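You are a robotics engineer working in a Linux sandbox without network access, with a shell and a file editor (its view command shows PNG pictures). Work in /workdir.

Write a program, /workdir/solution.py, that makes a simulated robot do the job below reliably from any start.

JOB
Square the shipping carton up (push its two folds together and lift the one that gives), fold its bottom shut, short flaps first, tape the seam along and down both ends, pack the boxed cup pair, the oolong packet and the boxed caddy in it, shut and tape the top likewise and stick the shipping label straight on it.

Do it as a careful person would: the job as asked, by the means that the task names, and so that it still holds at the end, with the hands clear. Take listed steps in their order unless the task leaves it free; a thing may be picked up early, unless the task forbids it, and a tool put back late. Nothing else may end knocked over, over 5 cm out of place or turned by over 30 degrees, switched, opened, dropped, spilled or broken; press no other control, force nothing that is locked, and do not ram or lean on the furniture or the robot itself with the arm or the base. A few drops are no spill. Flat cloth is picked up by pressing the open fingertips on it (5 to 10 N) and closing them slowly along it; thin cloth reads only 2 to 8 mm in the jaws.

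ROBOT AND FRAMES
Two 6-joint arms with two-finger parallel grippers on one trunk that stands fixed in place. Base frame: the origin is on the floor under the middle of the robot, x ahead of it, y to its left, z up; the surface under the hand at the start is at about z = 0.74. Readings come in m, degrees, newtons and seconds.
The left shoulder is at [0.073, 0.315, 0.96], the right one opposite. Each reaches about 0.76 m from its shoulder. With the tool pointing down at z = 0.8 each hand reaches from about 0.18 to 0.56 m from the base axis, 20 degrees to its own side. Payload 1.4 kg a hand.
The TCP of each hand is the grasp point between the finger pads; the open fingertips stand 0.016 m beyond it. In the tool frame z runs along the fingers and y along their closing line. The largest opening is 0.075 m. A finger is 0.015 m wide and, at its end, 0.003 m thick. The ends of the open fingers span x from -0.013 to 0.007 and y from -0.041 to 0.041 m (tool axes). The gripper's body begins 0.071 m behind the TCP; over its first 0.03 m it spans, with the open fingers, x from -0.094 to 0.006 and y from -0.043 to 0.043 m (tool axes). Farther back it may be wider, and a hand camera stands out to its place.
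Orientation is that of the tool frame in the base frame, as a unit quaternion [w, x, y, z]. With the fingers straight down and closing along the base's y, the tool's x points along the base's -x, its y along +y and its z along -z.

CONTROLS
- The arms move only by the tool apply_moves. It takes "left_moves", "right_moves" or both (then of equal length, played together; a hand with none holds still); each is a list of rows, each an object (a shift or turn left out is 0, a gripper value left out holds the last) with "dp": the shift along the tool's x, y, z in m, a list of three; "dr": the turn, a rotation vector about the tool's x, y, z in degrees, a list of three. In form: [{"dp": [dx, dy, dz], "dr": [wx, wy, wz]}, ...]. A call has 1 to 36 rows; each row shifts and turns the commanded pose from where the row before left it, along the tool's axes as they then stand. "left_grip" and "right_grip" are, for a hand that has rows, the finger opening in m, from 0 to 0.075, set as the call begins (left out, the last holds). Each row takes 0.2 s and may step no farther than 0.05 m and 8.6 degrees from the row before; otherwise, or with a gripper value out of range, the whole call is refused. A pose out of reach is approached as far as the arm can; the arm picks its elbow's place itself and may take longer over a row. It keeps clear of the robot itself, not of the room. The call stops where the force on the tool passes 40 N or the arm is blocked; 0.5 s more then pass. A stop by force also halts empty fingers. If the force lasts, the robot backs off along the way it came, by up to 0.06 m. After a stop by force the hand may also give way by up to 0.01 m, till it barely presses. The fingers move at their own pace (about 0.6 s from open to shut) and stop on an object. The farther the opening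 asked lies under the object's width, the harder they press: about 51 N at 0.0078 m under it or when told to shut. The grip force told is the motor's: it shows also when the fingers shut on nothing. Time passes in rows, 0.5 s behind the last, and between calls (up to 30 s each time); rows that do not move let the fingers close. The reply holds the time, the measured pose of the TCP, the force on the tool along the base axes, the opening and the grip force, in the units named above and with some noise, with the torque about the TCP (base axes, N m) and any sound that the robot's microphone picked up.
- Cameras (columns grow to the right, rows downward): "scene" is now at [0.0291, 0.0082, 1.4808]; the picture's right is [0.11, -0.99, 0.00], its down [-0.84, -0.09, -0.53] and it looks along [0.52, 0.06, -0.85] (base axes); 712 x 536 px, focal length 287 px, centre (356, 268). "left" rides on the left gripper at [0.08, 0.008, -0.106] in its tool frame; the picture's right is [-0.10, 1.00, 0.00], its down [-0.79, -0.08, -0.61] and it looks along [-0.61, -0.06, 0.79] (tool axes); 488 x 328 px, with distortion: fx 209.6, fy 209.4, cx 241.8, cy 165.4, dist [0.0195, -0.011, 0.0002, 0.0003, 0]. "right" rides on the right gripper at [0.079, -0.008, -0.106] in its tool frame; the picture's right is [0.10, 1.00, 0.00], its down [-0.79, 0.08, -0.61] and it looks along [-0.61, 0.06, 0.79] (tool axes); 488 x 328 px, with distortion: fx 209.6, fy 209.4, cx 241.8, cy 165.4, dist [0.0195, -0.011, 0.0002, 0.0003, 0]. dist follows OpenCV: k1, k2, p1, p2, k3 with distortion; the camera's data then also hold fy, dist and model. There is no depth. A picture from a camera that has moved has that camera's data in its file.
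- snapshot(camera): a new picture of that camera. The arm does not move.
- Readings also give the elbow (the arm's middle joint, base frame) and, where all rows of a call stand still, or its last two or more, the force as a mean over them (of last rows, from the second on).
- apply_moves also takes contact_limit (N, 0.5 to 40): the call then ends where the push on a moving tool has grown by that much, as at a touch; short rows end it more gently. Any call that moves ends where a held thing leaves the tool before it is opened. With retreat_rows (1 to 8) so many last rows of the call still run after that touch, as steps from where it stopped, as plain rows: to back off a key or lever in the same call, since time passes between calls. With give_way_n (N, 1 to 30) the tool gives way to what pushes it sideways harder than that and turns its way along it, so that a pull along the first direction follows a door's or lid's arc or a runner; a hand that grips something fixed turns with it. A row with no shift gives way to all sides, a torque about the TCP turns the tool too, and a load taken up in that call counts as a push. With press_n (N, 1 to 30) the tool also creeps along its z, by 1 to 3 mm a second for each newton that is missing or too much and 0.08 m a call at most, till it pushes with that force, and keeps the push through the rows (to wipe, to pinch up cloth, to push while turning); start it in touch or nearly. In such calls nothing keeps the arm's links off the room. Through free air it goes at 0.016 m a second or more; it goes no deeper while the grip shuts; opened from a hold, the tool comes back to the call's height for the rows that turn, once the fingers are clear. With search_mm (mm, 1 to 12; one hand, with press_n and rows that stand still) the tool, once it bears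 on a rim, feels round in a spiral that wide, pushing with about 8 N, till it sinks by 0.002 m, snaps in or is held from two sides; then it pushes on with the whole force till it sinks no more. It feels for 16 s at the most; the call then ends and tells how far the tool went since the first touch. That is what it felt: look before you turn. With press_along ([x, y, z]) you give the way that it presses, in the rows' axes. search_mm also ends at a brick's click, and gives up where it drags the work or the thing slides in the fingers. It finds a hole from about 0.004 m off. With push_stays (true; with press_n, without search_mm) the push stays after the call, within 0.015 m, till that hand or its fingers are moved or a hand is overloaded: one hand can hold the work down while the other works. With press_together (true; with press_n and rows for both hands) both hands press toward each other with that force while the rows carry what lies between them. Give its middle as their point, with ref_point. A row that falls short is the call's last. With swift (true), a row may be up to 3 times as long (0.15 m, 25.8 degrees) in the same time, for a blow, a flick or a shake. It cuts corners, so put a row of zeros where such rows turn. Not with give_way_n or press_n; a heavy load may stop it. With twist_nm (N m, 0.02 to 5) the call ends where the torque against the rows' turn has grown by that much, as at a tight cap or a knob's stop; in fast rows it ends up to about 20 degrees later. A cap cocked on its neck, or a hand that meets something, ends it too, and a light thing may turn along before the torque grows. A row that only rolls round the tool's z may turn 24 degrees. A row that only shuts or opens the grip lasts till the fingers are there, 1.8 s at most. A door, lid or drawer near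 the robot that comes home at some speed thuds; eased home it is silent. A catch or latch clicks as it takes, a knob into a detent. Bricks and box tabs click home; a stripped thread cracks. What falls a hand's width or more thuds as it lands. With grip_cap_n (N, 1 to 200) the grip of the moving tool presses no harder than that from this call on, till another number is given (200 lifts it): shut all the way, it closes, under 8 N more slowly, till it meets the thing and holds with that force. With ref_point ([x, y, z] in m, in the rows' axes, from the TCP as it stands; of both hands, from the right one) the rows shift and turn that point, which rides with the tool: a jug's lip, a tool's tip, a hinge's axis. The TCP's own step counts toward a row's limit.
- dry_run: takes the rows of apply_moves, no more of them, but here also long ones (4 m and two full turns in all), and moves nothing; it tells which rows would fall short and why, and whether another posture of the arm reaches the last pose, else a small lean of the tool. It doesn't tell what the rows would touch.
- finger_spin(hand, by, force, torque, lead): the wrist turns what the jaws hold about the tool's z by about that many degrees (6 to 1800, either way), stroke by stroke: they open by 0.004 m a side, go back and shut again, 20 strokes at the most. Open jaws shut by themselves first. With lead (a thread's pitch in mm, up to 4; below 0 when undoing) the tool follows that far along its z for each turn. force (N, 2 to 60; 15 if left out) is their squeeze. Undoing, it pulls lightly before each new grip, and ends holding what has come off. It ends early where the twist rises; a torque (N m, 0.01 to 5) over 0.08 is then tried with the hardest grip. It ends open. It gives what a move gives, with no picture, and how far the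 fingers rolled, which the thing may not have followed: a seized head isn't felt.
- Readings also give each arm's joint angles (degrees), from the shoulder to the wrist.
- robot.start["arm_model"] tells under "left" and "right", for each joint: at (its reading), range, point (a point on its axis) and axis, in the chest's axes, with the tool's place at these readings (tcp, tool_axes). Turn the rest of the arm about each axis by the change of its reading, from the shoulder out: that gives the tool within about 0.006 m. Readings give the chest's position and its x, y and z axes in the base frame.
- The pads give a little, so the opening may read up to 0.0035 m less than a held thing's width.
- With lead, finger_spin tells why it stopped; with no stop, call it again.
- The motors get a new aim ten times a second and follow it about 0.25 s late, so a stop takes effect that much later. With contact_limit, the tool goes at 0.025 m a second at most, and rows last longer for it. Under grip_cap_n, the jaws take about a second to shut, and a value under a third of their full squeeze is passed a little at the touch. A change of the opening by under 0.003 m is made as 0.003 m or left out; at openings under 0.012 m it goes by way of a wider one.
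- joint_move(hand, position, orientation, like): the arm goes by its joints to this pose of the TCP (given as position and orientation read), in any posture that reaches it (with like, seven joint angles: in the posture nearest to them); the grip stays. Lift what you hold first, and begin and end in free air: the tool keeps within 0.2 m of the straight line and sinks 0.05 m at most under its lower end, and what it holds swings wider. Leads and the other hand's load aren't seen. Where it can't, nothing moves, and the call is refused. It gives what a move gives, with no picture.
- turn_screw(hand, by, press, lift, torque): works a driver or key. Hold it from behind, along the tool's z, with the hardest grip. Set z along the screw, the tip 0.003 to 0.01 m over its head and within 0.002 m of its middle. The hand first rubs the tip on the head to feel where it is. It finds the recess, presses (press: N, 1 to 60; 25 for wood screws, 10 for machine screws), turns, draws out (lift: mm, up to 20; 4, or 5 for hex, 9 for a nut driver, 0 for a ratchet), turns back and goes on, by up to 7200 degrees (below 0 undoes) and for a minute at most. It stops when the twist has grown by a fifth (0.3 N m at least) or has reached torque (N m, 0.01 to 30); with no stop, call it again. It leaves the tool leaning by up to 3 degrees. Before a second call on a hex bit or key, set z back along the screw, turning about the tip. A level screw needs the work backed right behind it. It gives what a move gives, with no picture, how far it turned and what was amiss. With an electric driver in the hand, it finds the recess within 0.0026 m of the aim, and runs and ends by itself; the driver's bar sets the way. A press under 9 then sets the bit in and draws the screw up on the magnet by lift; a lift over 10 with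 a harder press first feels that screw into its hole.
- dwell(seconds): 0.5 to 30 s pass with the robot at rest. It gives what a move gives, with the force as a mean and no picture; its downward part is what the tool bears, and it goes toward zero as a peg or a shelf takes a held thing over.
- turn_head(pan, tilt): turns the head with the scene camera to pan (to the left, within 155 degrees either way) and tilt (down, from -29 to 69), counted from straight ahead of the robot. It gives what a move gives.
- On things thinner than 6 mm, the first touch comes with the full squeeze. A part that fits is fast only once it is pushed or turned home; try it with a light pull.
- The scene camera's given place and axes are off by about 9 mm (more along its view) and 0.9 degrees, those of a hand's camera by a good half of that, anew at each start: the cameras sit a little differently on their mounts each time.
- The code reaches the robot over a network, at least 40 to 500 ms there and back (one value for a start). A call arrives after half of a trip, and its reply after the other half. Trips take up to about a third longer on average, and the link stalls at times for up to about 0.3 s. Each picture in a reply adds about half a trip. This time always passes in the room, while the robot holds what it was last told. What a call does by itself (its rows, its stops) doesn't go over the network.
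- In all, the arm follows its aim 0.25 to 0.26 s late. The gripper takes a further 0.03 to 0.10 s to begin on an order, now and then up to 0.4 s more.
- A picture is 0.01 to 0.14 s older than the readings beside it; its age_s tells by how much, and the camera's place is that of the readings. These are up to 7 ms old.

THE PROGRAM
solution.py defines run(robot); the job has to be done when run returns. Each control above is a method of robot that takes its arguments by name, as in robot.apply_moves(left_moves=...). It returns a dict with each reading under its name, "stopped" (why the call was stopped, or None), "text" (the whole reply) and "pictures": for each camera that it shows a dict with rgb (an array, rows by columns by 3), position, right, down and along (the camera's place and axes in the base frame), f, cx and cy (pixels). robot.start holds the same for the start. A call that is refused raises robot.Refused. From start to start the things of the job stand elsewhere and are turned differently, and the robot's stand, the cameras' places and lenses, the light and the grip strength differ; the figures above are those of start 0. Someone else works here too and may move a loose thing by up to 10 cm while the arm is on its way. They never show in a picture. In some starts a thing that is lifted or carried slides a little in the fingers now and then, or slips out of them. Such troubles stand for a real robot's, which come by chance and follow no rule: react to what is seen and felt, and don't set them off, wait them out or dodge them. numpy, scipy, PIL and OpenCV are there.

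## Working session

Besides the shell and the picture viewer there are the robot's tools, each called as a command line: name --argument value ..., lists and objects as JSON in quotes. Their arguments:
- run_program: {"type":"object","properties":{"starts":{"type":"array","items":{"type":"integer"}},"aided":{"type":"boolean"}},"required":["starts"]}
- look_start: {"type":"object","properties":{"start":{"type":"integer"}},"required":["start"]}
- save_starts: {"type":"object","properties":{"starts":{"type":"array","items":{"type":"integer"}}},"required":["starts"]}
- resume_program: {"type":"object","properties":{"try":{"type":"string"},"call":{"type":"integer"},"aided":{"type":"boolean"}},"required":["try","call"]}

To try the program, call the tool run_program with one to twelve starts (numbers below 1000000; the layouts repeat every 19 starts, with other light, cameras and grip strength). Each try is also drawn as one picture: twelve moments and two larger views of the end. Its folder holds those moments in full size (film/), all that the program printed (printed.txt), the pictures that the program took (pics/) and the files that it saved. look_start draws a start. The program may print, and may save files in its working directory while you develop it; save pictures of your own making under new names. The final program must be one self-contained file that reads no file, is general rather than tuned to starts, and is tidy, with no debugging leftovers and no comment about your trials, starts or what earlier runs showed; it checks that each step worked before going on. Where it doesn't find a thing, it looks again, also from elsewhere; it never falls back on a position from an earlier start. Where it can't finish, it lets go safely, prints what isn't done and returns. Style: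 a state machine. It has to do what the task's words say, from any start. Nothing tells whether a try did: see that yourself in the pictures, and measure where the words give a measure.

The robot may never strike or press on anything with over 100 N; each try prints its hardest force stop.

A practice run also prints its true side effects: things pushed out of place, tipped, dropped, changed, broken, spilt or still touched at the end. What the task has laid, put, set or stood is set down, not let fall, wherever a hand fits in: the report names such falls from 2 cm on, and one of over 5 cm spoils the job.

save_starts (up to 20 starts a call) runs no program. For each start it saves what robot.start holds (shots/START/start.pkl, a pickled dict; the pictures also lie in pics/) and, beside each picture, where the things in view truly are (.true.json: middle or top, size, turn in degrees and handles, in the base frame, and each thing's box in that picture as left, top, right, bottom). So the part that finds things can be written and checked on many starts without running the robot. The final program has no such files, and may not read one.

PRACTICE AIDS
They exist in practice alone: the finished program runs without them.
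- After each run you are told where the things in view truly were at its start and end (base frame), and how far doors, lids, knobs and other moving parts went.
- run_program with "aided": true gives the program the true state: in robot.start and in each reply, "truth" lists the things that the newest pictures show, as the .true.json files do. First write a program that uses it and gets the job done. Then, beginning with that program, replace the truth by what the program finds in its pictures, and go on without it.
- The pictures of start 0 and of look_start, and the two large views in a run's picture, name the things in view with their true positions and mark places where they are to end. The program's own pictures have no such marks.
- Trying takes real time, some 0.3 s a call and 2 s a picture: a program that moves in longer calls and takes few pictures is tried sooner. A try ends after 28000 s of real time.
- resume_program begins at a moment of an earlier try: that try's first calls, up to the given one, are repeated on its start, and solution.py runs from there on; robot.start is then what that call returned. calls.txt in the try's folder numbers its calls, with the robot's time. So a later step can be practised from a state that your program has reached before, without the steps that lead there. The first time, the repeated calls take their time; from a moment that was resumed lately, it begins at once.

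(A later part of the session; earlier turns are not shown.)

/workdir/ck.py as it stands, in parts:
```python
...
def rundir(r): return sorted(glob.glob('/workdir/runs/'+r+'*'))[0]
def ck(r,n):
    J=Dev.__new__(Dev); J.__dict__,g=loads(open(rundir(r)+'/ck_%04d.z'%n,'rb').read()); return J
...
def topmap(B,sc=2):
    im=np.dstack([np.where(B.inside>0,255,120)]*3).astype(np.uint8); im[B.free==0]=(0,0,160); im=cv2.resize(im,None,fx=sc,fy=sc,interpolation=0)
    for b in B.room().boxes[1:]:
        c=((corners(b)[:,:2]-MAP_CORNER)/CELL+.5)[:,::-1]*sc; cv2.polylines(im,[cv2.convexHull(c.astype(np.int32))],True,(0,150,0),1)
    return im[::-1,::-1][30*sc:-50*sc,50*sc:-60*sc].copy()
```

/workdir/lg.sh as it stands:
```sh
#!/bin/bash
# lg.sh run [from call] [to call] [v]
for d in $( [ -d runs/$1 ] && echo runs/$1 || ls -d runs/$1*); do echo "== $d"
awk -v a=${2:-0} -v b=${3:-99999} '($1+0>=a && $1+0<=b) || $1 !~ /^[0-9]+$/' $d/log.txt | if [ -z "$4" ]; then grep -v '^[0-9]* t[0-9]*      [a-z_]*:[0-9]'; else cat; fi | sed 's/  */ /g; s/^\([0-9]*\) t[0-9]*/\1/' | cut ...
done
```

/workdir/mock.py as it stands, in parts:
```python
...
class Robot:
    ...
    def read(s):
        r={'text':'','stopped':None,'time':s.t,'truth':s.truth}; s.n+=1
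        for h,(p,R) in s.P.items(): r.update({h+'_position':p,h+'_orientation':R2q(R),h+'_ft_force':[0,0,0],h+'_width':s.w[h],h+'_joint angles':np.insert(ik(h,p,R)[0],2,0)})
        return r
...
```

```bash
cd /workdir && sed -n '300,$p' src/p4*; sed -n 1,10p src/p5*; cat src/x_dev.py; cat ed.py; cat ck.py
```

```text
    return best_of(guesses, view, others)


class Gun(Thing):
    """The tape gun.  Its frame is at the roller, with x away from the handle and z along the roller."""
    HEIGHT = .029
    ROLL, HANDLE = drum(-.104, .0595, .053, -.0255, .0255), cuboid((-.294, .023, -.0155), (-.165, .043, .0155))

    def __init__(self, pose):
        super().__init__('tape gun', 'gun', pose, [self.ROLL, self.HANDLE])

    def boxes(self):
        roll = [box(on(self.pose, frame(-.104, .0595, a)), (-.046, -.027, -.026), (.046, .027, .026)) for a in (0, 60, 120)]
        return roll + [super().boxes()[1], box(self.pose, (-.165, -.008, -.029), (.012, .03, .026))]


def find_gun(view, others):
    guesses = []
    for roll, across, _, _ in patches(view, 'red', TABLE + 2 * Gun.HEIGHT, .002, others):
        for handle, length, _, _ in patches(view, 'red', TABLE + .04, .001, others):
            if across < .1 and .06 < length < .16 and .08 < np.linalg.norm(roll - handle) < .18:
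                R = Rz(heading(roll - handle) - heading(Gun.ROLL.mean(0) - Gun.HANDLE.mean(0)))
                guesses.append(Gun((vec(*(roll - R @ Gun.ROLL.mean(0))[:2], TABLE + Gun.HEIGHT), R)))
    return best_of(guesses, view, others)


def tape_marks(views, F, rows):
    """For each visible row across a seam, whether it shows tape: more orange than the card, or else glossy.

    F has its y along the seam and its z out of the face.
    """
    across, marks = vec(-.058, -.052, -.046, -.008, 0, .008, .046, .052, .058), np.full(len(rows), np.nan)
    points = F[0] + vec(*[[(x, y, 0) for x in across] for y in rows]) @ F[1].T
    for view in views:
        if unit(view.pose[0] - F[0]) @ F[1][:, 2] > .2:
            pixels = view.pixels(points)
            r, g, _ = np.log(view.sample((view.rgb / view.white).astype(np.float32), pixels) + .01).transpose(2, 0, 1)
            orange, bright = (np.median(x[:, 3:6], 1) - np.maximum(np.median(x[:, :3], 1), np.median(x[:, 6:], 1))
                              for x in (r - g, r))
            seen = ((pixels > 2) & (pixels < vec(*view.hidden.shape[::-1]) - 3)).all((1, 2))
            seen &= view.sample(view.hidden.astype(np.float32), pixels).max(1) < .1
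            marks[seen] = np.fmax(marks, np.maximum(orange / .06, bright / .12))[seen]
    return marks[~np.isnan(marks)] > 1


# The feeder's frame is at the middle of the label that it offers, with x away from the label's free end.
LABEL_HEIGHT = .075
FEEDER, LABEL = cuboid((-.017, -.06, -LABEL_HEIGHT), (.092, .06, 0)), cuboid((-.05, -.031, 0), (.05, .031, .0003))


def find_feeder(view, others):
    """Looks for a white label on a dark top."""
    dark = top_view(view, tinted(view, 'dark') * ~view.hidden, TABLE + LABEL_HEIGHT)
    white = top_view(view, tinted(view, 'white') * ~view.hidden, TABLE + LABEL_HEIGHT)
    best = -1, None
    for yaw in range(-60, 61, 10):
        x, y = np.tensordot(Rz(yaw)[:2, :2].T, np.mgrid[-22:23, -22:23] * CELL, 1)
        label = (abs(x) < .045) & (abs(y) < .027)
        top = (x > -.02) & (x < .088) & (abs(y) < .056) & ((x > .055) | (abs(y) > .035))
        score = np.minimum(cv2.filter2D(dark, -1, top / top.sum()), cv2.filter2D(white, -1, label / label.sum()) + .15)
        if score.max() > best[0]:
            place = MAP_CORNER + CELL * vec(*np.unravel_index(score.argmax(), score.shape))
            best = score.max(), frame(*place, yaw, TABLE + LABEL_HEIGHT)
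    return best_of([Thing('label feeder', 'dark', best[1], [FEEDER])], view, others, .3) if best[0] > .75 else None


def label_on(feeder):
    return Thing('label', 'white', feeder.pose, [LABEL])


def find_near(variants, view, others):
    """Looks for a thing that may have been moved along the table, and may have one of several shapes."""
    worth = (2 * tinted(view, variants[0].tint) - 1) * ~view.hidden * ~view.cover([s for other in others for s in other.solids()])
    guesses, shifts = [], np.arange(-.125, .13, .025)
    for variant in variants:
        place, R = variant.pose
        solids = [s - place for s in variant.solids()]
        moves = [(place + (x, y, 0), Rz(turn)) for x in shifts for y in shifts for turn in (-40, -20, 0, 20, 40)]
        moves.sort(key=lambda m: -worth[view.cover([m[0] + s @ m[1].T for s in solids])].sum())
        guesses += [variant.at((p, turn @ R)) for p, turn in moves[:3]]
    return best_of(guesses, view, others, .45)

# ---------------------------------------------------------------- the map of the bench

CLUTTER_TOP = TABLE + .075


def cells(points):
    return tuple(np.clip(np.round((points[..., :2] - MAP_CORNER) / CELL).astype(int), 0, np.subtract(MAP_SIZE, 1)).T)



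# ======== development harness
import pickle, io, base64, zlib, traceback, sys, os, time as _time
np.set_printoptions(precision=3, suppress=True, linewidth=200)
G_ = globals()
class Pk(pickle.Pickler):
    def persistent_id(s, o):
        if isinstance(o, type) and G_.get(o.__name__) is o and o.__module__ == Job.__module__: return o.__name__
        if isinstance(o, Spy): return 'SPY'
class Up(pickle.Unpickler):
    def persistent_load(s, n): return G_.get(n)
def dumps(o): f = io.BytesIO(); Pk(f, 4).dump(o); return zlib.compress(f.getvalue())
def loads(b): return Up(io.BytesIO(zlib.decompress(b))).load()
def log(*a): print('%d t%.0f' % (SPY.n, SPY.time), *a, file=LOG, flush=True)
def mm(v): return '[' + ' '.join('%.0f' % (x * 1000) for x in v) + ']'
def ii(v): return '[' + ' '.join('%.0f' % x for x in v) + ']'
def where():
    return '/'.join('%s:%d' % (f.name, f.lineno) if k == 0 else f.name for k, f in enumerate([f for f in traceback.extract_stack()[::-1] if f.lineno < DEV_LINE and f.filename == where.__code__.co_filename and f.name not in
        ('go', 'move', 'play', 'stay', 'send', 'run', 'travel', 'park', 'settle', '<module>')][:2]))
DEV_LINE = Pk.persistent_id.__code__.co_firstlineno - 8
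class Spy:
    def __init__(s, robot, n):
        s.r, s.n, s.time, s.truth, s.start, s.Refused, s.gauge, s.last = robot, n, robot.start['time'], {}, robot.start, robot.Refused, BASE, robot.start
    def __getattr__(s, name):
        def call(**k):
            s.n += 1; r = getattr(s.r, name)(**k); s.time = r.get('time', s.time)
            if name != 'snapshot': s.last = r
            for t in r.get('truth') or []: s.truth[t['name']] = t
            for l in r['text'].split('\n'):
                if l.strip() and not l.startswith(('time', 'left_', 'right_', 'chest', 'head pan', 'left joints allow', 'right joints allow', 'pictures', 'taken', 'stops so')): log('  >>', where(), l)
            return r
        return call
def true_point(p): return SPY.gauge[0] + SPY.gauge[1] @ vec(*p)
CN = ['shipping carton' + n for n in (' left wall', ' right wall', ' back wall', '')] + ['shipping carton %s %s flap' % (a, b) for b in ('bottom', 'top') for a in ('left', 'right', 'back', 'front')]
def pairs(t, T):
    """my points and the true ones"""
    if t.name == 'carton': return [(on(t.pose, F)[0], T[n]['centre']) for (F, _), n in zip(t.panels()[:4], CN) if n in T]
    if t.name == 'tape gun':
        g = T.get('red tape gun')
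        return [(on(t.pose, (vec(-.1415, .0505, 0), EYE))[0], g['centre']), (on(t.pose, (vec(-.235, .0335, 0), EYE))[0], g['handles'][0])] if g else []
    return [(t.pose[0], T[t.name]['centre'])] if t.name in T else []
def compare(t):
    T = SPY.truth; P = pairs(t, T); o = '%s at %s %.0f' % (t.name, mm(t.pose[0]), t.yaw); g = heading(SPY.gauge[1][:, 0])
    if t.name == 'carton': o += ' ' + ii(t.shape)
    if not P: return o
    o += ' | err ' + (' '.join(mm(a - true_point(b)) for a, b in P) if t.name == 'tape gun' else mm(np.mean([a - true_point(b) for a, b in P], 0)))
    if t.name == 'carton':
        ax = [T[n]['axis'] for n in CN[6:8] + CN[10:] if n in T]
        if ax: o += ' yaw %.1f' % wrap(t.yaw + 90 - heading(ax[0]) - g, 180)
        th = [T[n]['now'] if k < 2 else 180 - T[n]['now'] for k, n in enumerate(CN[:3]) if n in T]
        o += ' true [%s %s]' % ('%.0f' % th[0] if th else '?', ' '.join('%.0f' % T[n]['now'] if n in T else '?' for n in CN[4:]))
        if CN[3] in T: o += ' tilt %s' % T[CN[3]]['tilt']
    else:
        x = T['red tape gun' if t.name == 'tape gun' else t.name]; o += ' yaw %.0f tilt %s' % (wrap(t.yaw - x['yaw'] - g, 90), x['tilt'])
    return o
_look, _fit, _send = Eyes.look, fit, Arms.send
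def look_(s, name='scene'):
    v = _look(s, name); v.call = SPY.n; return v
Eyes.look = look_
def light(v):
    w = copy.copy(v); w.rgb = None; w.tints = {}; w.hidden = np.packbits(v.hidden); return w
def keep(tag, *o):
    open('fit_%04d_%s.z' % (SPY.n, tag), 'wb').write(dumps((o, dict(SPY.truth), SPY.gauge)))
def fit(thing, views, spread, others=(), reach=.02):
    out = _fit(thing, views, spread, others, reach)
    if sys._getframe(1).f_locals.get('self') is JOB or sys._getframe(1).f_code.co_name == 'fit_held':
        keep(thing.name.split()[-1], thing, [light(v) for v in views], spread, others, reach); SPY.fit = 'm%.2f n%d' % (out.match, out.seen)
        if thing.name == 'label': log('label', SPY.fit, mm(on(inverse(JOB.deck()), out.pose)[0]), '%.1f' % wrap(out.yaw - JOB.carton.yaw, 90), SPY.truth.get('shipping label'))
    return out
def send_(s, rows, options):
    was = {h: s[h].pose[0] for h in rows}; ok = _send(s, rows, options)
    if VERBOSE:
        log('    ', where(), ' '.join('%s%s e%s %s F%s w%.0f' % (h[0], mm(s[h].pose[0]), mm(s[h].pose[0] - s[h].aim[0]), ii(rotvec(s[h].pose[1] @ s[h].aim[1].T)), ii(SPY.last[h + '_ft_force']), s[h].width * 1000)
            for h in rows if np.abs(was[h] - s[h].pose[0]).max() > 1e-3 or s[h].push.any()))
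    w = where()
    if any(x in w for x in PEEK):
        SPY.truth.clear(); SPY.snapshot(camera='scene'); log('      peek', w, compare(JOB.carton), *[compare(JOB.in_hand(h)) for h in JOB.held])
    return ok
Arms.send = send_
_share, _overlap = tape_marks, overlap
def tape_marks(views, F, rows):
    r = _share(views, F, rows); log('tape', ''.join('.#'[int(x)] for x in r)); open('fit_%04d_tape.z' % SPY.n, 'wb').write(dumps(((JOB.carton, [light(v) for v in views], JOB.deck(), 0, 0), dict(SPY.truth), SPY.gauge))); return r
def overlap(thing, view, others=()):
    r = _overlap(thing, view, others)
    if sys._getframe(1).f_locals.get('self') is JOB: log('overlap', thing.name, '%.2f %.2f' % r)
    return r
class Stop(Exception): pass
class Dev(Job):
    def views(s, *h): SPY.truth.clear(); return super().views(*h)
    def see(s, name, views, *a, **k):
        before = s.bench.things[name].pose[0]; ok = super().see(name, views, *a, **k); t = s.bench.things[name]
        if name == 'carton' or len(views) > 1 or not ok or np.linalg.norm(t.pose[0] - before) > .004: log('see' if ok else 'MISS', where(), SPY.fit, 'moved', mm(t.pose[0] - before), compare(t))
        return ok
    def find(s, name): super().find(name); log('found', compare(s.bench.things[name]))
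    def check_hold(s, hand, *c):
        g = s.held[hand][1]; super().check_hold(hand, *c); d = on(inverse(g), s.held[hand][1]); log('hold', where(), SPY.fit, 'w%.0f' % (s.arms[hand].width * 1000), mm(d[0]), ii(rotvec(d[1])), compare(s.in_hand(hand)))
    def survey(s):
        t0 = _time.time(); n = super().survey(); P = [p for t in s.bench.things.values() if t.name != 'label feeder' for p in pairs(t, SPY.truth)]
        if P:
            a, b = (np.array(x) for x in zip(*P)); u, v = a - a.mean(0), b - b.mean(0); R = Rz(math.degrees(math.atan2((v[:, 0] * u[:, 1] - v[:, 1] * u[:, 0]).sum(), (u[:, :2] * v[:, :2]).sum())))
            SPY.gauge = (a.mean(0) - R @ b.mean(0)) * (1, 1, 0), R
        log('gauge', mm(true_point((.4, 0, 0)) - (.4, 0, 0)), '%.1f' % heading(SPY.gauge[1][:, 0]), 'offsets', *[np.round(s.arms[h].offset, 1) for h in HANDS])
        for t in s.bench.things.values(): log('  ', compare(t), 'm%.2f' % t.match)
        return n
    def look_round(s):
        if not s.held:
            s.park(); open('ck_%04d.z' % SPY.n, 'wb').write(dumps((s.__dict__, SPY.gauge))); log('CHECK', s.state, s.turns, where())
            if STOP and eval(STOP, G_, {'s': s}): raise Stop
        super().look_round()
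    def prepare(s, needs, yaws):
        super().prepare(needs, yaws); log('READY', needs.__name__.strip('<>'), mm(s.site[0]), round(s.carton.yaw), 'ease %.1f' % s.plan.judge(needs(s.site), s.bench.room('carton', *GOODS))[0])
    def slide(s, site): log('slide to', mm(site[0]), round(heading(site[1][:, 0]))); super().slide(site)
    def carry(s, hand, name, grip, place): log('carry', name, 'to', mm(place[0]), round(heading(place[1][:, 0]))); super().carry(hand, name, grip, place)
    def back_off(s, trouble):
        if isinstance(trouble, Stop): raise trouble
        log('SETBACK', s.state, trouble if isinstance(trouble, Setback) else traceback.format_exc())
        if sum(s.setbacks.values()) > MAX_SETBACKS: raise Stop
        super().back_off(trouble)
def upgrade(J):
    J.__dict__.pop('turns', 0)
    for k, v in dict(jammed=False, taken={}, lost=set(), gun_rest=J.bench.things['tape gun'].pose).items(): J.__dict__.setdefault(k, v)
    for h in HANDS: J.arms[h].__dict__.setdefault('adrift', True)
VERBOSE, PEEK, STOP, MAX_SETBACKS, SAVED, FIRST = 1, (), None, 99, None, 0
def run(robot):
    global SPY, LOG, JOB
    SPY, LOG = Spy(robot, FIRST), open('log.txt', 'w')
    if SAVED:
        JOB = Dev.__new__(Dev); JOB.__dict__, SPY.gauge = loads(base64.b64decode(SAVED)); JOB.setbacks.clear(); upgrade(JOB); G_.get('after_load', lambda s: 0)(JOB)
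    else: JOB = Dev(SPY)
    try: JOB.run()
    except Stop: pass
    except Exception: log(traceback.format_exc()); print(traceback.format_exc()[-300:])
    log('END')
def sub(f,a,b,n=1):
    f='/workdir/src/'+[x for x in __import__('os').listdir('/workdir/src') if x.startswith(f)][0]
    s=open(f).read(); assert s.count(a)>=1,(f,a)
    assert n==0 or s.count(a)==1,('not unique',f,a)
    open(f,'w').write(s.replace(a,b))
def between(f,a,b,new):
    """replace from the start of a up to the start of b"""
    f='/workdir/src/'+[x for x in __import__('os').listdir('/workdir/src') if x.startswith(f)][0]
    s=open(f).read(); assert s.count(a)==1,(f,a,s.count(a)); i=s.index(a); j=s.index(b,i+1) if b else len(s)
    open(f,'w').write(s[:i]+new+s[j:])
exec(open('/workdir/load.py').read())
__name__='__main__'
exec(compile(open('/workdir/src/x_dev.py').read(),'x_dev','exec'))
def rundir(r): return sorted(glob.glob('/workdir/runs/'+r+'*'))[0]
def ck(r,n):
    J=Dev.__new__(Dev); J.__dict__,g=loads(open(rundir(r)+'/ck_%04d.z'%n,'rb').read()); return J
def fitfile(r,n,tag='carton'):
    d=rundir(r); (thing,views,spread,others,reach),T,g=loads(open(glob.glob(d+'/fit_%04d_%s.z'%(n,tag))[0],'rb').read())
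    for v in views:
        v.rgb=picture(d,v.call,v.name); v.hidden=np.unpackbits(v.hidden)[:v.rgb.shape[0]*v.rgb.shape[1]].reshape(v.rgb.shape[:2])>0
    return thing,views,spread,others,reach,T,g
def picture(d,call,name):
    L=[l.split() for l in open(d+'/calls.txt')]; P=sorted(glob.glob(d+'/pics/*.png'),key=lambda f:int(os.path.basename(f).split('_')[0]))
    S=[int(l[0]) for l in L if l[3]=='snapshot']; f=P[len(P)-len(S)+S.index(call)]; assert name in f,(f,name)
    return cv2.imread(f)[:,:,::-1].copy()
def explain(J,needs):
    room=J.bench.room('carton',*GOODS)
    for nd in needs:
        if isinstance(nd,dict):
            o=''
            for h,p in nd.items():
                q,m=J.arms[h].ik(p); B=np.vstack(J.arms[h].ball_groups(q,.03)); G=[room.gap(b[None]) for b in B]; o+=' %s joint %.0f room %.0f ball %d at %s body %.0f;'%(h,m,min(G)*1000,np.argmin(G),mm(B[np.argmin(G),:3]),BODY.gap(B[5:])*1000)
            print(o)
        elif isinstance(nd,np.ndarray): print(' balls',round(room.gap(nd)*1000))
        elif not isinstance(nd,Thing): print(' num %.2f'%nd)
def topmap(B,sc=2):
    im=np.dstack([np.where(B.inside>0,255,120)]*3).astype(np.uint8); im[B.free==0]=(0,0,160); im=cv2.resize(im,None,fx=sc,fy=sc,interpolation=0)
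    for b in B.room().boxes[1:]:
        c=((corners(b)[:,:2]-MAP_CORNER)/CELL+.5)[:,::-1]*sc; cv2.polylines(im,[cv2.convexHull(c.astype(np.int32))],True,(0,150,0),1)
    return im[::-1,::-1][30*sc:-50*sc,50*sc:-60*sc].copy()
```

```bash
cd /workdir && ls runs | tail -14; d=$(ls -d runs/084*41* | head -1); grep -n "feeder" $d/log.txt | cut -c1-200; grep "peel_label" $d/log.txt | cut -c1-200; for r in runs/084*; do echo $r; grep "peel_label" $r/log.txt | sed -n '2,5p' | sed 's/  */ /g' | cut -c1-120; done
```

```text
082_start34
083_start32
084_start40
084_start41
084_start44
084_start46
084_start49
084_start50
084_start51
084_start52
084_start53
084_start54
084_start55
084_start56
34:52 t147    label feeder at [579 -198 815] -3 | err [-35 3 38] yaw 1 tilt 0 m0.64
732:793 t1512 SETBACK label the label has stayed on the feeder
785 t1498      peel_label:2560/label r[484 -189 826] e[-4 0 -4] [-0 1 0] F[-0 -0 2] w24
786 t1499      peel_label:2561/label r[491 -187 833] e[3 2 3] [0 -1 -0] F[-1 0 2] w24
787 t1501      peel_label:2562/label r[523 -189 830] e[-4 3 8] [0 -1 0] F[-14 -2 8] w24
788 t1503      peel_label:2563/label 
789 t1506      peel_label:2564/label r[520 -189 818] e[-7 3 -4] [0 1 1] F[-21 -3 13] w0
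790 t1507      peel_label:2566/label r[521 -193 831] e[4 -2 -5] [-0 1 -0] F[2 0 -2] w0
791 t1510      peel_label:2566/label r[499 -192 858] e[6 -2 -3] [-0 1 -0] F[1 0 -2] w0
792 t1512      peel_label:2566/label r[439 -187 893] e[6 -1 1] [0 0 -0] F[2 -0 -1] w0
802 t1531      peel_label:2560/label r[485 -190 825] e[-3 -1 -5] [-0 1 0] F[1 -0 2] w24
803 t1532      peel_label:2561/label r[491 -189 831] e[3 1 1] [0 -0 -0] F[-1 -1 0] w24
804 t1535      peel_label:2562/label r[524 -190 829] e[-3 1 7] [1 -1 0] F[-13 -2 8] w24
805 t1536      peel_label:2563/label r[533 -189 822] e[6 2 0] [0 -0 0] F[-1 0 1] w24
806 t1539      peel_label:2564/label r[536 -190 826] e[9 2 4] [0 -1 0] F[-4 0 3] w0
807 t1541      peel_label:2566/label r[521 -190 833] e[4 1 -4] [-1 0 0] F[1 0 -2] w0
808 t1543      peel_label:2566/label r[497 -188 860] e[4 1 -2] [-0 0 0] F[2 0 -2] w0
809 t1546      peel_label:2566/label r[439 -185 893] e[6 1 2] [-0 -0 0] F[2 -0 -2] w0
runs/084_start40
869 t1454 peel_label:2561/label r[531 -330 829] e[0 -0 -0] [0 -0 0] F[0 -1 2] w24
870 t1456 peel_label:2562/label r[572 -333 825] e[2 -3 3] [-0 -1 -0] F[-3 -0 1] w24
871 t1457 peel_label:2563/label r[570 -328 821] e[0 1 -1] [0 0 -0] F[0 -1 2] w24
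872 t1460 peel_label:2564/label r[570 -329 823] e[0 1 2] [0 -1 -0] F[-6 -1 6] w3
runs/084_start41
786 t1499 peel_label:2561/label r[491 -187 833] e[3 2 3] [0 -1 -0] F[-1 0 2] w24
787 t1501 peel_label:2562/label r[523 -189 830] e[-4 3 8] [0 -1 0] F[-14 -2 8] w24
788 t1503 peel_label:2563/label 
789 t1506 peel_label:2564/label r[520 -189 818] e[-7 3 -4] [0 1 1] F[-21 -3 13] w0
runs/084_start44
853 t1789 peel_label:2561/label r[476 -423 829] e[0 1 -1] [0 -0 -0] F[0 -1 1] w24
854 t1791 peel_label:2562/label r[517 -425 824] e[2 -1 2] [-1 -1 -0] F[-2 0 1] w24
855 t1793 peel_label:2563/label r[516 -424 820] e[1 -1 -2] [0 0 -0] F[-2 -0 2] w24
856 t1796 peel_label:2564/label r[517 -424 821] e[2 -1 -0] [1 -0 -0] F[-7 1 6] w3
runs/084_start46
1042 t1959 peel_label:2561/label r[484 -272 832] e[3 1 2] [0 -1 0] F[-0 -1 -2] w24
1043 t1961 peel_label:2562/label r[523 -270 826] e[3 2 4] [0 -1 0] F[-2 -0 1] w24
1044 t1962 peel_label:2563/label r[518 -269 818] e[-3 2 -4] [0 1 0] F[1 -1 1] w24
1045 t1966 peel_label:2564/label r[519 -269 822] e[-2 3 -0] [0 -0 0] F[-4 -1 4] w3
runs/084_start49
724 t1456 peel_label:2561/label r[476 -339 829] e[2 1 -1] [0 -0 -0] F[-2 0 2] w24
725 t1458 peel_label:2562/label r[518 -339 823] e[4 0 2] [-0 -1 -0] F[-1 0 1] w24
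726 t1460 peel_label:2563/label r[512 -337 819] e[-2 2 -3] [0 1 0] F[1 1 -3] w24
727 t1463 peel_label:2564/label r[512 -337 824] e[-2 2 2] [0 -0 1] F[0 1 1] w2
runs/084_start50
913 t1687 peel_label:2561/label r[431 -431 830] e[-0 1 0] [0 -0 -0] F[2 0 -1] w24
914 t1689 peel_label:2562/label r[471 -435 823] e[0 -3 2] [-0 -1 -0] F[-2 1 2] w24
915 t1690 peel_label:2563/label r[472 -431 821] e[1 1 -1] [-0 0 -0] F[-1 1 2] w24
916 t1694 peel_label:2564/label r[475 -433 831] e[4 -2 9] [-0 -2 0] F[-7 -1 5] w0
runs/084_start51
766 t1419 peel_label:2561/label r[455 -268 837] e[5 -1 7] [-0 -2 -0] F[0 -0 -3] w24
767 t1422 peel_label:2562/label r[494 -269 825] e[4 -2 3] [-0 -1 -0] F[-1 -1 2] w24
768 t1423 peel_label:2563/label r[486 -268 816] e[-4 -1 -6] [-0 1 -0] F[-0 -1 1] w24
769 t1426 peel_label:2564/label r[487 -268 822] e[-3 -1 -0] [0 -1 -1] F[-6 -2 4] w3
runs/084_start52
runs/084_start53
734 t1399 peel_label:2561/label r[532 -226 832] e[-1 -1 2] [0 -0 -0] F[0 -0 -2] w24
735 t1401 peel_label:2562/label r[573 -225 825] e[0 0 3] [0 -1 -0] F[-2 1 1] w24
736 t1403 peel_label:2563/label r[572 -225 822] e[-1 1 0] [0 0 0] F[-3 0 1] w24
737 t1406 peel_label:2564/label 
runs/084_start54
runs/084_start55
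812 t1767 peel_label:2561/label r[478 -331 836] e[4 1 6] [-0 -1 1] F[-0 -0 -1] w24
813 t1770 peel_label:2562/label r[515 -333 826] e[3 -1 4] [-0 -1 0] F[-2 -1 2] w24
814 t1771 peel_label:2563/label r[512 -331 821] e[-1 0 -1] [-0 0 0] F[-0 -1 1] w24
815 t1774 peel_label:2564/label r[514 -332 830] e[2 -0 8] [1 -2 -0] F[-1 -1 3] w0
runs/084_start56
760 t1341 peel_label:2561/label r[483 -330 834] e[3 0 4] [-0 -1 0] F[-2 0 2] w24
761 t1343 peel_label:2562/label r[521 -331 827] e[2 -1 5] [-0 -1 0] F[-2 0 2] w24
762 t1344 peel_label:2563/label r[521 -331 824] e[2 -0 3] [0 -1 0] F[-3 -0 2] w24
763 t1347 peel_label:2564/label r[523 -331 829] e[4 -0 8] [0 -2 -0] F[-3 -1 3] w0
```

```bash
cd /workdir && grep -h "label feeder at" runs/084*/log.txt | cut -c1-120; d=runs/084_start41; awk '$1>=783 && $1<=794' $d/calls.txt | cut -c1-120; ls $d/pics | tail -22 | grep png; grep -n "label" $d/log.txt | grep -v "label:" | cut -c1-260
```

```text
53 t133    label feeder at [622 -333 815] 0 | err [-35 1 38] yaw -0 tilt 0 m0.78
52 t147    label feeder at [579 -198 815] -3 | err [-35 3 38] yaw 1 tilt 0 m0.64
55 t161    label feeder at [568 -426 815] 0 | err [-36 2 38] yaw 1 tilt 0 m0.65
53 t150    label feeder at [573 -273 815] 2 | err [-34 -1 38] yaw 1 tilt 0 m0.73
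52 t156    label feeder at [567 -340 815] 2 | err [-37 3 38] yaw -0 tilt 0 m0.73
53 t143    label feeder at [523 -435 815] -0 | err [-34 0 38] yaw -0 tilt 0 m0.54
52 t147    label feeder at [542 -270 815] -0 | err [-34 0 38] yaw 0 tilt 0 m0.64
53 t146    label feeder at [563 -239 815] 2 | err [-34 -1 38] yaw 1 tilt 0 m0.68
52 t146    label feeder at [625 -228 815] 1 | err [-36 2 38] yaw -0 tilt 0 m0.68
53 t149    label feeder at [521 -314 815] -4 | err [-35 3 38] yaw 0 tilt 0 m0.72
54 t170    label feeder at [565 -334 815] 1 | err [-34 1 38] yaw 1 tilt 0 m0.73
53 t146    label feeder at [572 -333 815] 0 | err [-33 1 38] yaw 0 tilt 0 m0.61
783 1491.8 s apply_moves
784 1492.0 s snapshot
785 1497.8 s apply_moves
786 1498.9 s apply_moves
787 1501.4 s apply_moves
788 1502.6 s apply_moves
789 1505.5 s apply_moves
790 1507.4 s apply_moves
791 1509.5 s apply_moves
792 1511.8 s apply_moves
793 1512.1 s snapshot
794 1513.6 s apply_moves
865_left.png
866_right.png
869_scene.png
871_scene.png
872_right.png
879_scene.png
880_right.png
882_scene.png
883_right.png
889_scene.png
890_right.png
34:52 t147    label feeder at [579 -198 815] -3 | err [-35 3 38] yaw 1 tilt 0 m0.64
699:763 t1458      prepare:1941/label l[207 403 985] e[-0 -1 2] [0 -1 -0] F[2 0 1] w0 r[187 -400 987] e[-1 2 2] [-0 -0 -0] F[2 -0 1] w52
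700:763 t1458 CHECK label 3 prepare:1941/label
718:782 t1491      prepare:1941/label l[206 404 984] e[-1 0 1] [1 -0 0] F[1 -1 -2] w0 r[187 -400 987] e[-1 1 3] [-0 -0 0] F[2 -0 1] w0
719:782 t1491 CHECK label 3 prepare:1941/label
722:784 t1492 READY labelling [405 55 0] 5 ease 1.3
731:793 t1512 overlap label 0.71 1.00
732:793 t1512 SETBACK label the label has stayed on the feeder
737:798 t1524      prepare:1941/label l[205 405 984] e[-2 1 2] [1 -0 -0] F[1 1 1] w0 r[188 -400 987] e[-0 2 3] [-0 -0 -0] F[0 0 -1] w0
738:798 t1524 CHECK label 3 prepare:1941/label
741:801 t1525 READY labelling [405 55 0] 5 ease 1.3
750:810 t1546 overlap label 0.02 1.00
754:814 t1552 overlap label 0.87 0.85
755:814 t1552 label m1.00 n29 [-35 9 64] 1.8 {'name': 'shipping label', 'centre': [0.367, 0.057, 0.903], 'size': [0.062, 0.1, 0.0], 'yaw': 5.0, 'tilt': 37, 'foot_top_z': [0.874, 0.932]}
773:832 t1593      watch:1695/label l[362 111 962] e[-1 1 -1] [0 -0 0] F[-0 -0 -1] w30 r[400 -9 927] e[-0 1 3] [-0 0 0] F[-4 -2 -1] w14
775:835 t1593 label m1.00 n174 [-41 -3 5] -0.1 {'name': 'shipping label', 'centre': [0.365, 0.047, 0.84], 'size': [0.062, 0.1, 0.0], 'yaw': 5.0, 'tilt': 0, 'foot_top_z': [0.84, 0.84]}
```

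```bash
cd /workdir && d=runs/084_start56; ls $d | grep -v "^fit\|^ck"; ls $d/film; grep -n "carry" $d/log.txt | grep -v "carry:" | grep "to \[" | cut -c1-200; cat $d/printed.txt | head
```

```text
calls.txt
film
film.png
log.txt
pics
printed.txt
solution.py
00_0s.png
01_393s.png
02_752s.png
03_862s.png
04_953s.png
05_1004s.png
06_1168s.png
07_1276s.png
08_1312s.png
09_1359s.png
10_1418s.png
11_1433s.png
43:59 t160 carry tape gun to [385 -473 769] -57
61:80 t186 carry boxed cup pair to [500 460 759] 180
82:101 t214 carry boxed caddy to [380 460 760] 0
401:433 t777 carry boxed cup pair to [280 380 759] 90
463:498 t882 carry oolong packet to [280 400 757] -90
753:795 t1405 carry tape gun to [517 -298 769] 1
the carton is packed, taped and labelled
```

```bash
cd /workdir && ./lg.sh 084_start56 80 101 v | cut -c1-170; cat > tmp/t.py <<'E'
exec(open('/workdir/ck.py').read())
import glob
f=sorted(glob.glob(rundir('084_start56')+'/ck_*')); print(f[:4])
J=ck('084_start56',int(f[1][-6:-2]))
for b in J.bench.fixed: print(b[0],b[1][:,0],b[2])
cv2.imwrite('/workdir/tmp/a.png',topmap(J.bench,3))
E
python3 tmp/t.py; python3 - <<'E'
import json,glob
f=glob.glob('/workdir/shots/*/pics/*scene*.true.json'); print(f[:3])
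E
```

```text
== runs/084_start56
80 see put:1809/carry m0.80 n96 moved [3 -3 0] tape gun at [388 -476 769] -57 | err [2 -2 0] [2 -2 0] yaw -0 tilt 0
80 carry boxed cup pair to [500 460 759] 180
81 approach:1736/take l[400 252 832] e[-2 -1 -3] [-0 0 -0] F[-2 1 0] w75
83 see approach:1738/take m1.00 n121 moved [-0 1 0] boxed cup pair at [401 253 759] 151 | err [-0 -0 0] yaw -0 tilt 0
84 approach:1741/take l[401 253 833] e[-0 -0 -2] [-0 -0 -1] F[2 -1 1] w75
85 approach:1742/take l[397 255 834] e[-4 2 -1] [1 1 0] F[-1 0 0] w75
86 take:1781/carry l[401 254 780] e[-1 1 -0] [1 0 1] F[-0 -0 2] w75
87 take:1783/carry l[400 252 777] e[-2 -1 -3] [-0 0 -0] F[0 -1 1] w75
88 take:1784/carry l[399 252 776] e[-3 -1 -4] [-0 0 -0] F[2 1 3] w54
89 take:1788/carry l[400 252 809] e[-1 -1 -1] [-0 0 -1] F[-0 1 -2] w54
91 hold take:1789/carry m0.99 n86 w54 [0 1 -1] [-1 -1 0] boxed cup pair at [401 252 790] 151 | err [-1 -0 -1] yaw -0 tilt 0
92 put:1800/carry l[496 459 812] e[-2 -0 3] [0 0 0] F[-6 -1 0] w54
94 hold put:1801/carry m0.96 n80 w54 [-0 -0 2] [-0 -1 -0] boxed cup pair at [497 460 796] -180 | err [-3 0 1] yaw 0 tilt 0
95 >> put:1803/carry the left forearm leant on something, up to 7 N
95 put:1803/carry l[499 460 803] e[0 1 5] [0 -1 0] F[0 -0 -0] w54
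96 put:1804/carry 
97 >> put:1805/carry the left forearm leant on something, up to 16 N
97 put:1805/carry l[502 462 787] e[4 3 11] [1 -1 1] F[-2 -1 2] w54
98 >> put:1807/carry the left forearm leant on something, up to 5 N
98 put:1807/carry 
99 put:1808/carry l[495 460 831] e[-3 1 -4] [1 1 1] F[-0 -0 -0] w68
101 see put:1809/carry m0.98 n115 moved [4 2 0] boxed cup pair at [504 462 759] 180 | err [-1 0 0] yaw -0 tilt 0
101 carry boxed caddy to [380 460 760] 0
['/workdir/runs/084_start56/ck_0054.z', '/workdir/runs/084_start56/ck_0057.z', '/workdir/runs/084_start56/ck_0137.z', '/workdir/runs/084_start56/ck_0172.z']
[ 0.772 -0.333  1.   ] [ 1. -0.  0.] [0.1 2.  1. ]
[0.613 0.089 0.883] [ 0.957 -0.032 -0.288] [0.027 0.216 0.157]
['/workdir/shots/3/pics/000_scene.true.json', '/workdir/shots/8/pics/000_scene.true.json', '/workdir/shots/5/pics/000_scene.true.json']
```

View /workdir/runs/084_start56/film/00_0s.png

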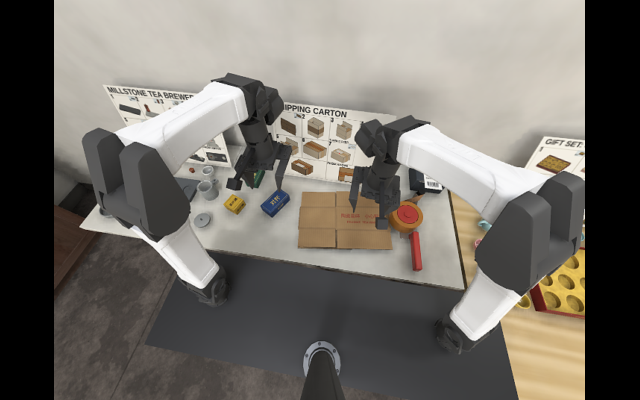

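View /workdir/tmp/a.png

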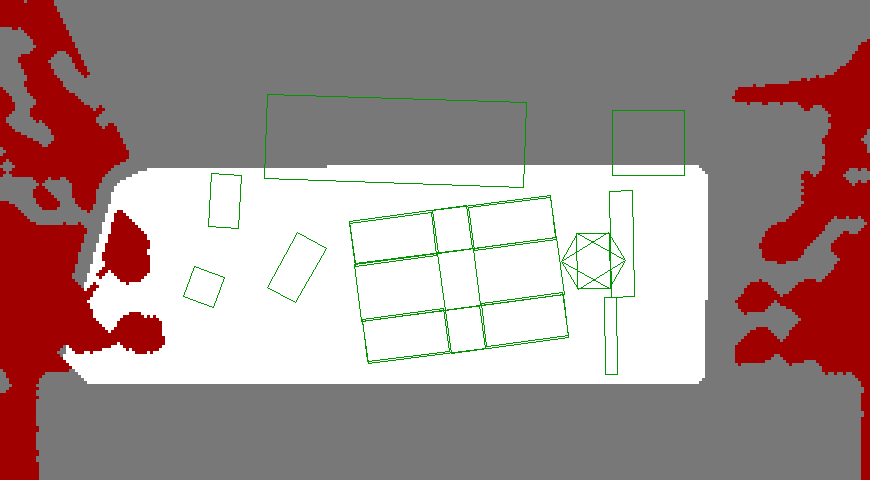

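```bash
cd /workdir && cat src/p3*
```

```text
# ---------------------------------------------------------------- cameras and calibration


def camera_pose(picture):
    u, _, vt = np.linalg.svd(np.column_stack([picture['right'], picture['down'], picture['along']]))
    return vec(*picture['position']), u @ vt


def looking(eye, target, roll=0, lift=18):
    """The pose of a hand's camera that has the target so many degrees from its axis, away from the fingers."""
    d = unit(target - eye)
    right = unit(np.cross((0, 0, 1), d))
    return eye, np.column_stack([right, np.cross(d, right), d]) @ Rz(roll) @ Rx(-lift)


class View:
    """A picture with the pose and lens of its camera."""

    def __init__(self, name, picture, pose, white):
        self.name, self.rgb, self.pose, self.white = name, picture['rgb'], pose, white
        self.focal, self.centre = vec(picture['f'], picture.get('fy', picture['f'])), vec(picture['cx'], picture['cy'])
        self.k1, self.k2 = picture.get('dist', (0, 0))[:2]
        self.hidden, self.tints = None, {}

    def stretch(self, x):
        r2 = np.minimum((x * x).sum(-1, keepdims=True), 3)
        return 1 + r2 * (self.k1 + self.k2 * r2)

    def depth(self, points):
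        return (points - self.pose[0]) @ self.pose[1][:, 2]

    def pixels(self, points):
        c = (points - self.pose[0]) @ self.pose[1]
        x = c[..., :2] / np.maximum(c[..., 2:], .01)
        return x * self.stretch(x) * self.focal + self.centre

    def plane(self, pixels):
        """Where the rays of pixels pass the plane 1 m before the camera, in its axes."""
        x = (pixels - self.centre) / self.focal
        x = x / self.stretch(x / self.stretch(x))
        return np.concatenate([x, np.ones_like(x[..., :1])], -1)

    def at_height(self, pixels, z):
        d = self.plane(pixels) @ self.pose[1].T
        return self.pose[0] + d * (z - self.pose[0][2]) / d[..., 2:]

    def cover(self, solids):
        """The pixels that convex solids, given by their corners, cover."""
        mask = np.zeros(self.rgb.shape[:2], np.uint8)
        for corners in solids:
            corners = corners[self.depth(corners) > .015]
            if len(corners) > 2:
                hull = cv2.convexHull(np.round(np.clip(self.pixels(corners), -3000, 3000) * 8).astype(np.int32))
                cv2.fillConvexPoly(mask, hull, 1, shift=3)
        return mask > 0

    def sample(self, image, pixels):
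        grid = pixels.reshape(len(pixels), -1, 2).astype(np.float32)
        return cv2.remap(image, grid, None, cv2.INTER_LINEAR, borderMode=cv2.BORDER_REPLICATE).reshape(
            pixels.shape[:-1] + image.shape[2:])


def near_zone(focus):
    """Obstacles that fence in the space in which an arm can move before the table is mapped."""
    return Room([box(BASE, (-1, -1, 0), (1, 1, .865))]) + [box(frame(0, 0, heading(focus) + a), (far, -1, 0), (1, 1, 1.04))
                                                           for a, far in ((-45, .6), (-15, .5), (10, .5), (45, .7))]


def calibration_poses(arm, mount, focus, count):
    """Safe and much different postures in which the hand's camera sees the focus, as a tour."""
    rng, found, fence = np.random.default_rng(1), [], near_zone(focus)
    for _ in range(6000):
        eye = rng.uniform((.15, -.25, .9), (.45, .4, 1.25)) * (1, arm.side, 1)
        pose = on(looking(eye, focus + rng.normal(0, .05, 3), rng.uniform(-140, 140), 14), inverse(mount))
        q, margin = arm.ik(pose)
        if margin > 10 and q[1] > -45 and 35 < q[4] < 145:
            spheres = arm.balls(q)
            if min(fence.gap(spheres), BODY.gap(spheres[5:]) - .02, (spheres[:, 1] * arm.side).min() + .12) > .015:
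                found.append(q)
    found, chosen = np.array(found), [REST]
    for _ in range(count):
        spread = np.linalg.norm((found[:, None] - chosen) * (2, 1.5, 1.5, 1, 1, .7), axis=2).min(1)
        chosen.append(found[spread.argmax()])
    tour = [chosen.pop(0)]
    while chosen:
        tour.append(chosen.pop(min(range(len(chosen)), key=lambda i: abs(chosen[i] - tour[-1]).max())))
    return [arm.fk(q) for q in tour[1:]]


def features(view):
    """Rays and descriptors of the marked points in a picture."""
    grey = cv2.resize(cv2.cvtColor(view.rgb, cv2.COLOR_RGB2GRAY), None, fx=2, fy=2, interpolation=cv2.INTER_CUBIC)
    keys, marks = cv2.SIFT_create(3000, contrastThreshold=.02).detectAndCompute(grey, 255 - 255 * cv2.resize(
        view.hidden.astype(np.uint8), grey.shape[::-1], interpolation=cv2.INTER_NEAREST))
    return view.plane((cv2.KeyPoint_convert(keys) + .25) / 2 - .5), np.sqrt(marks / marks.sum(1, keepdims=True))


def matches(a, b, seen_a, seen_b):
    """Pairs of features that show the same point in two views."""
    likeness = seen_a[1] @ seen_b[1].T
    i, j = np.arange(len(likeness)), likeness.argmax(1)
    best, mutual = likeness[i, j], likeness.argmax(0)[j] == i
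    likeness[i, j] = 0
    keep = mutual & (1 - best < .64 * (1 - likeness.max(1)))
    i, j = i[keep], j[keep]
    ra, rb, base = seen_a[0][i] @ a.pose[1].T, seen_b[0][j] @ b.pose[1].T, b.pose[0] - a.pose[0]
    normal = np.cross(ra, rb)
    size = np.linalg.norm(normal, axis=1) + 1e-9
    far = [(np.cross(base, r) * normal).sum(1) / size ** 2 for r in (ra, rb)]
    keep = (abs(normal @ base) / size < .05) & (np.minimum(*far) > .05) & (np.maximum(*far) < 1.5)
    i, j = i[keep], j[keep]
    if len(i) >= 10:
        _, keep = cv2.findEssentialMat(seen_a[0][i, :2], seen_b[0][j, :2], EYE, cv2.RANSAC, .999, 1.2 / 210)
        if keep is not None and keep.sum() >= 10:
            return zip(i[keep[:, 0] > 0], j[keep[:, 0] > 0])
    return []


def tracks(views):
    """For every sighting of a point that three views or more show: the view, the point and the ray."""
    seen, parent, groups = [features(v) for v in views], {}, {}

    def root(k, i):
        key = k, *np.round(seen[k][0][i], 4)
        while parent.setdefault(key, key) != key:
            key = parent[key]
        return key

    for a, b in itertools.combinations(range(len(views)), 2):
        for i, j in matches(views[a], views[b], seen[a], seen[b]):
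            parent[root(a, i)] = root(b, j)
    for key in parent:
        top = key
        while parent[top] != top:
            top = parent[top]
        groups.setdefault(top, []).append(key)
    groups = [g for g in groups.values() if len({key[0] for key in g}) == len(g) >= 3]
    table = np.array([(n, *key) for n, g in enumerate(groups) for key in g]).reshape(-1, 5)
    return table[:, 1].astype(int), table[:, 0].astype(int), table[:, 2:]


def adjust(views, sightings, poses_of, spread):
    """Bundle adjustment: the values x (0 +- spread) for which the camera poses poses_of(x) explain all sightings.

    Also gives the points, and for every sighting how many pixels it is off.
    """
    view, point, rays = sightings
    count, x = point.max() + 1, np.zeros(len(spread))
    focal = np.array([v.focal[0] for v in views])[view, None]

    def stacked(x):
        return [np.array(part) for part in zip(*poses_of(x))]

    def total(values, index, size):
        out = np.zeros((size,) + values.shape[1:])
        np.add.at(out, index, values)
        return out

    P, R = stacked(x)
    d = np.einsum('nij,nj->ni', R[view], rays / np.linalg.norm(rays, axis=1, keepdims=True))
    across = EYE - d[:, :, None] * d[:, None]
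    X = np.linalg.solve(total(across, point, count) + 1e-6 * EYE, total(across @ P[view, :, None], point, count))[..., 0]
    for k in range(24):
        P, R = stacked(x)
        if k % 8 == 0:
            B = np.array([np.c_[p - P, Rotation.from_matrix(r @ R.transpose(0, 2, 1)).as_rotvec()].ravel() / 1e-4
                          for p, r in map(stacked, x + 1e-4 * np.eye(len(x)))]).T
        v = X[point] - P[view]
        c = np.einsum('nji,nj->ni', R[view], v)
        z = np.maximum(c[:, 2:], .03)
        r = (c[:, :2] / z - rays[:, :2]) * focal
        off = np.linalg.norm(r, axis=1, keepdims=True)
        w = (c[:, 2:] > .03) / np.sqrt(1 + (off / max(.5, 20 * .7 ** k)) ** 2) / .6
        JX = np.concatenate([np.eye(2) / z[:, None], -(c[:, :2] / z ** 2)[..., None]], 2) * (focal * w)[..., None]
        JX = JX @ R[view].transpose(0, 2, 1)
        JC, r = np.concatenate([-JX, np.cross(JX, v[:, None])], 2), (r * w)[..., None]
        JXt, JCt = JX.transpose(0, 2, 1), JC.transpose(0, 2, 1)
        Vi, gx = np.linalg.inv(total(JXt @ JX, point, count) + 100 * EYE), total(JXt @ r, point, count)
        W = total(JCt @ JX, point * len(views) + view, count * len(views)).reshape(count, -1, 3)
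        S = block_diag(*total(JCt @ JC, view, len(views))) - np.tensordot(W @ Vi, W, ((0, 2), (0, 2)))
        g = total(JCt @ r, view, len(views)).ravel() - (W @ Vi @ gx).sum(0)[:, 0]
        dx = np.linalg.solve(B.T @ S @ B + np.diag(spread ** -2.), -B.T @ g - x / spread ** 2)
        x, X = x + dx, X - (Vi @ (gx + ((B @ dx) @ W)[..., None]))[..., 0]
    return x, X, off[:, 0]


def nudged(pose, x):
    """A pose shifted by x[:3] mm and turned by x[3:] degrees."""
    return on(pose, (x[:3] / 1000, rotmat(x[3:6])))


class Eyes:
    """Takes pictures with corrected camera poses and colours, and marks what the robot itself hides."""

    AROUND = vec(*[unit(d) for d in itertools.product((-1, 0, 1), repeat=3) if any(d)])

    def __init__(self, robot, arms):
        self.robot, self.arms = robot, arms
        pictures = robot.start['pictures']
        self.given = {h: on(inverse(arms[h].fk(arms[h].read)), camera_pose(pictures[h])) for h in HANDS}
        self.mount = dict(self.given)          # the pose of each hand's camera in its tool frame
        self.head = camera_pose(pictures['scene'])
        self.white = {name: np.ones(3) for name in pictures}

    def look(self, name='scene'):
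        picture, arms = self.robot.snapshot(camera=name)['pictures'][name], self.arms
        if name in HANDS:
            arms[name].read = arms[name].nominal.ik(on(camera_pose(picture), inverse(self.given[name])))[0]
        view = View(name, picture, on(arms[name].pose, self.mount[name]) if name in HANDS else self.head, self.white[name])
        solids = [corners(PLATE)]
        for h in HANDS:
            groups = arms[h].ball_groups(arms[h].q, arms[h].width)
            groups += [np.vstack([groups[2][1], groups[3][-1]])]
            for group in groups[3:6] if h == name else groups:
                radii = group[:, None, 3:] + (.002 if h == name else .005)
                solids.append((group[:, None, :3] + radii * self.AROUND).reshape(-1, 3))
        view.hidden = view.cover(solids)
        return view

    def calibrate(self, count=12):
        """Find the faults of joints and cameras from pictures of the bench.  Gives the views and the points seen."""
        arms, focus = self.arms, .6 * unit(self.head[1][:, 2] * (1, 1, 0)) + (0, 0, .83)
        fence, shots = near_zone(focus), []
        arms.travel({h: arms[h].fk(REST) for h in HANDS}, fence, {h: 0 for h in HANDS})
        views = [self.look()]
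        for h in HANDS:
            for pose in calibration_poses(arms[h], self.mount[h], focus, count):
                with contextlib.suppress(Setback):
                    arms.travel({h: pose}, fence)
                    views.append(self.look(h))
                    shots.append((h, arms[h].q, arms[h].lead.copy()))
            arms.park(fence, [h])
        return views, self.solve(views, shots)

    def solve(self, views, shots):
        def poses_of(x):
            fault, chance = dict(zip(HANDS, x[6:48].reshape(2, 21))), x[48:].reshape(-1, 6)
            return [nudged(self.head, x)] + [
                shifted(on(self.arms[h].fk(q + fault[h][:6] - fault[h][6:12] * lead + extra),
                           nudged(self.mount[h], fault[h][12:18])), fault[h][18:] / 1000)
                for (h, q, lead), extra in zip(shots, chance)]

        # for each arm: joint offsets, backlash, the camera's mount and the shoulder's place
        arm_spread = (.7, .5, .5, 3, 3, 3, .05, .04, .04, .08, .08, .08, 3.5, 3.5, 4.5, .4, .4, .4, 10, 5, 4)
        spread = np.r_[9, 9, 11, 1, .8, .8, arm_spread * 2, (.08, .08, .08, .15, .15, .15) * len(shots)]
        sightings = tracks(views)
        if len(sightings[0]) < 300:
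            raise Setback('the cameras see too little to calibrate by')
        x, points, off = adjust(views, sightings, poses_of, spread)
        if np.median(off) > .8:
            raise Setback('the calibration does not fit the pictures')
        for name in self.white:
            rgb = np.vstack([v.rgb[~v.hidden][::7] for v in views if v.name == name]).astype(float)
            rgb = rgb[(rgb.min(1) > np.percentile(rgb.min(1), 55)) & (rgb.max(1) < 250)]
            self.white[name] = np.median(rgb / rgb[:, 1:2], axis=0) * np.median(rgb[:, 1])
        for view, pose in zip(views, poses_of(x)):
            view.pose, view.white = pose, self.white[view.name]
        self.head = views[0].pose
        for h, fault in zip(HANDS, x[6:48].reshape(2, 21)):
            arm, self.mount[h] = self.arms[h], nudged(self.mount[h], fault[12:18])
            arm.offset, arm.backlash = arm.offset + fault[:6], arm.backlash + fault[6:12]
            arm.base, arm.limits = shifted(arm.base, fault[18:] / 1000), LIMITS + arm.offset[:, None]
            arm.aim = arm.pose
        return points[np.bincount(sightings[1], off < 1) >= 4]

    def reframe(self, F, views):
        """Move everything that is known about the robot, and some views, by F."""
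        self.head = on(F, self.head)
        for view in views:
            view.pose = on(F, view.pose)
        for h in HANDS:
            self.arms[h].base, self.arms[h].aim = on(F, self.arms[h].base), on(F, self.arms[h].aim)
```

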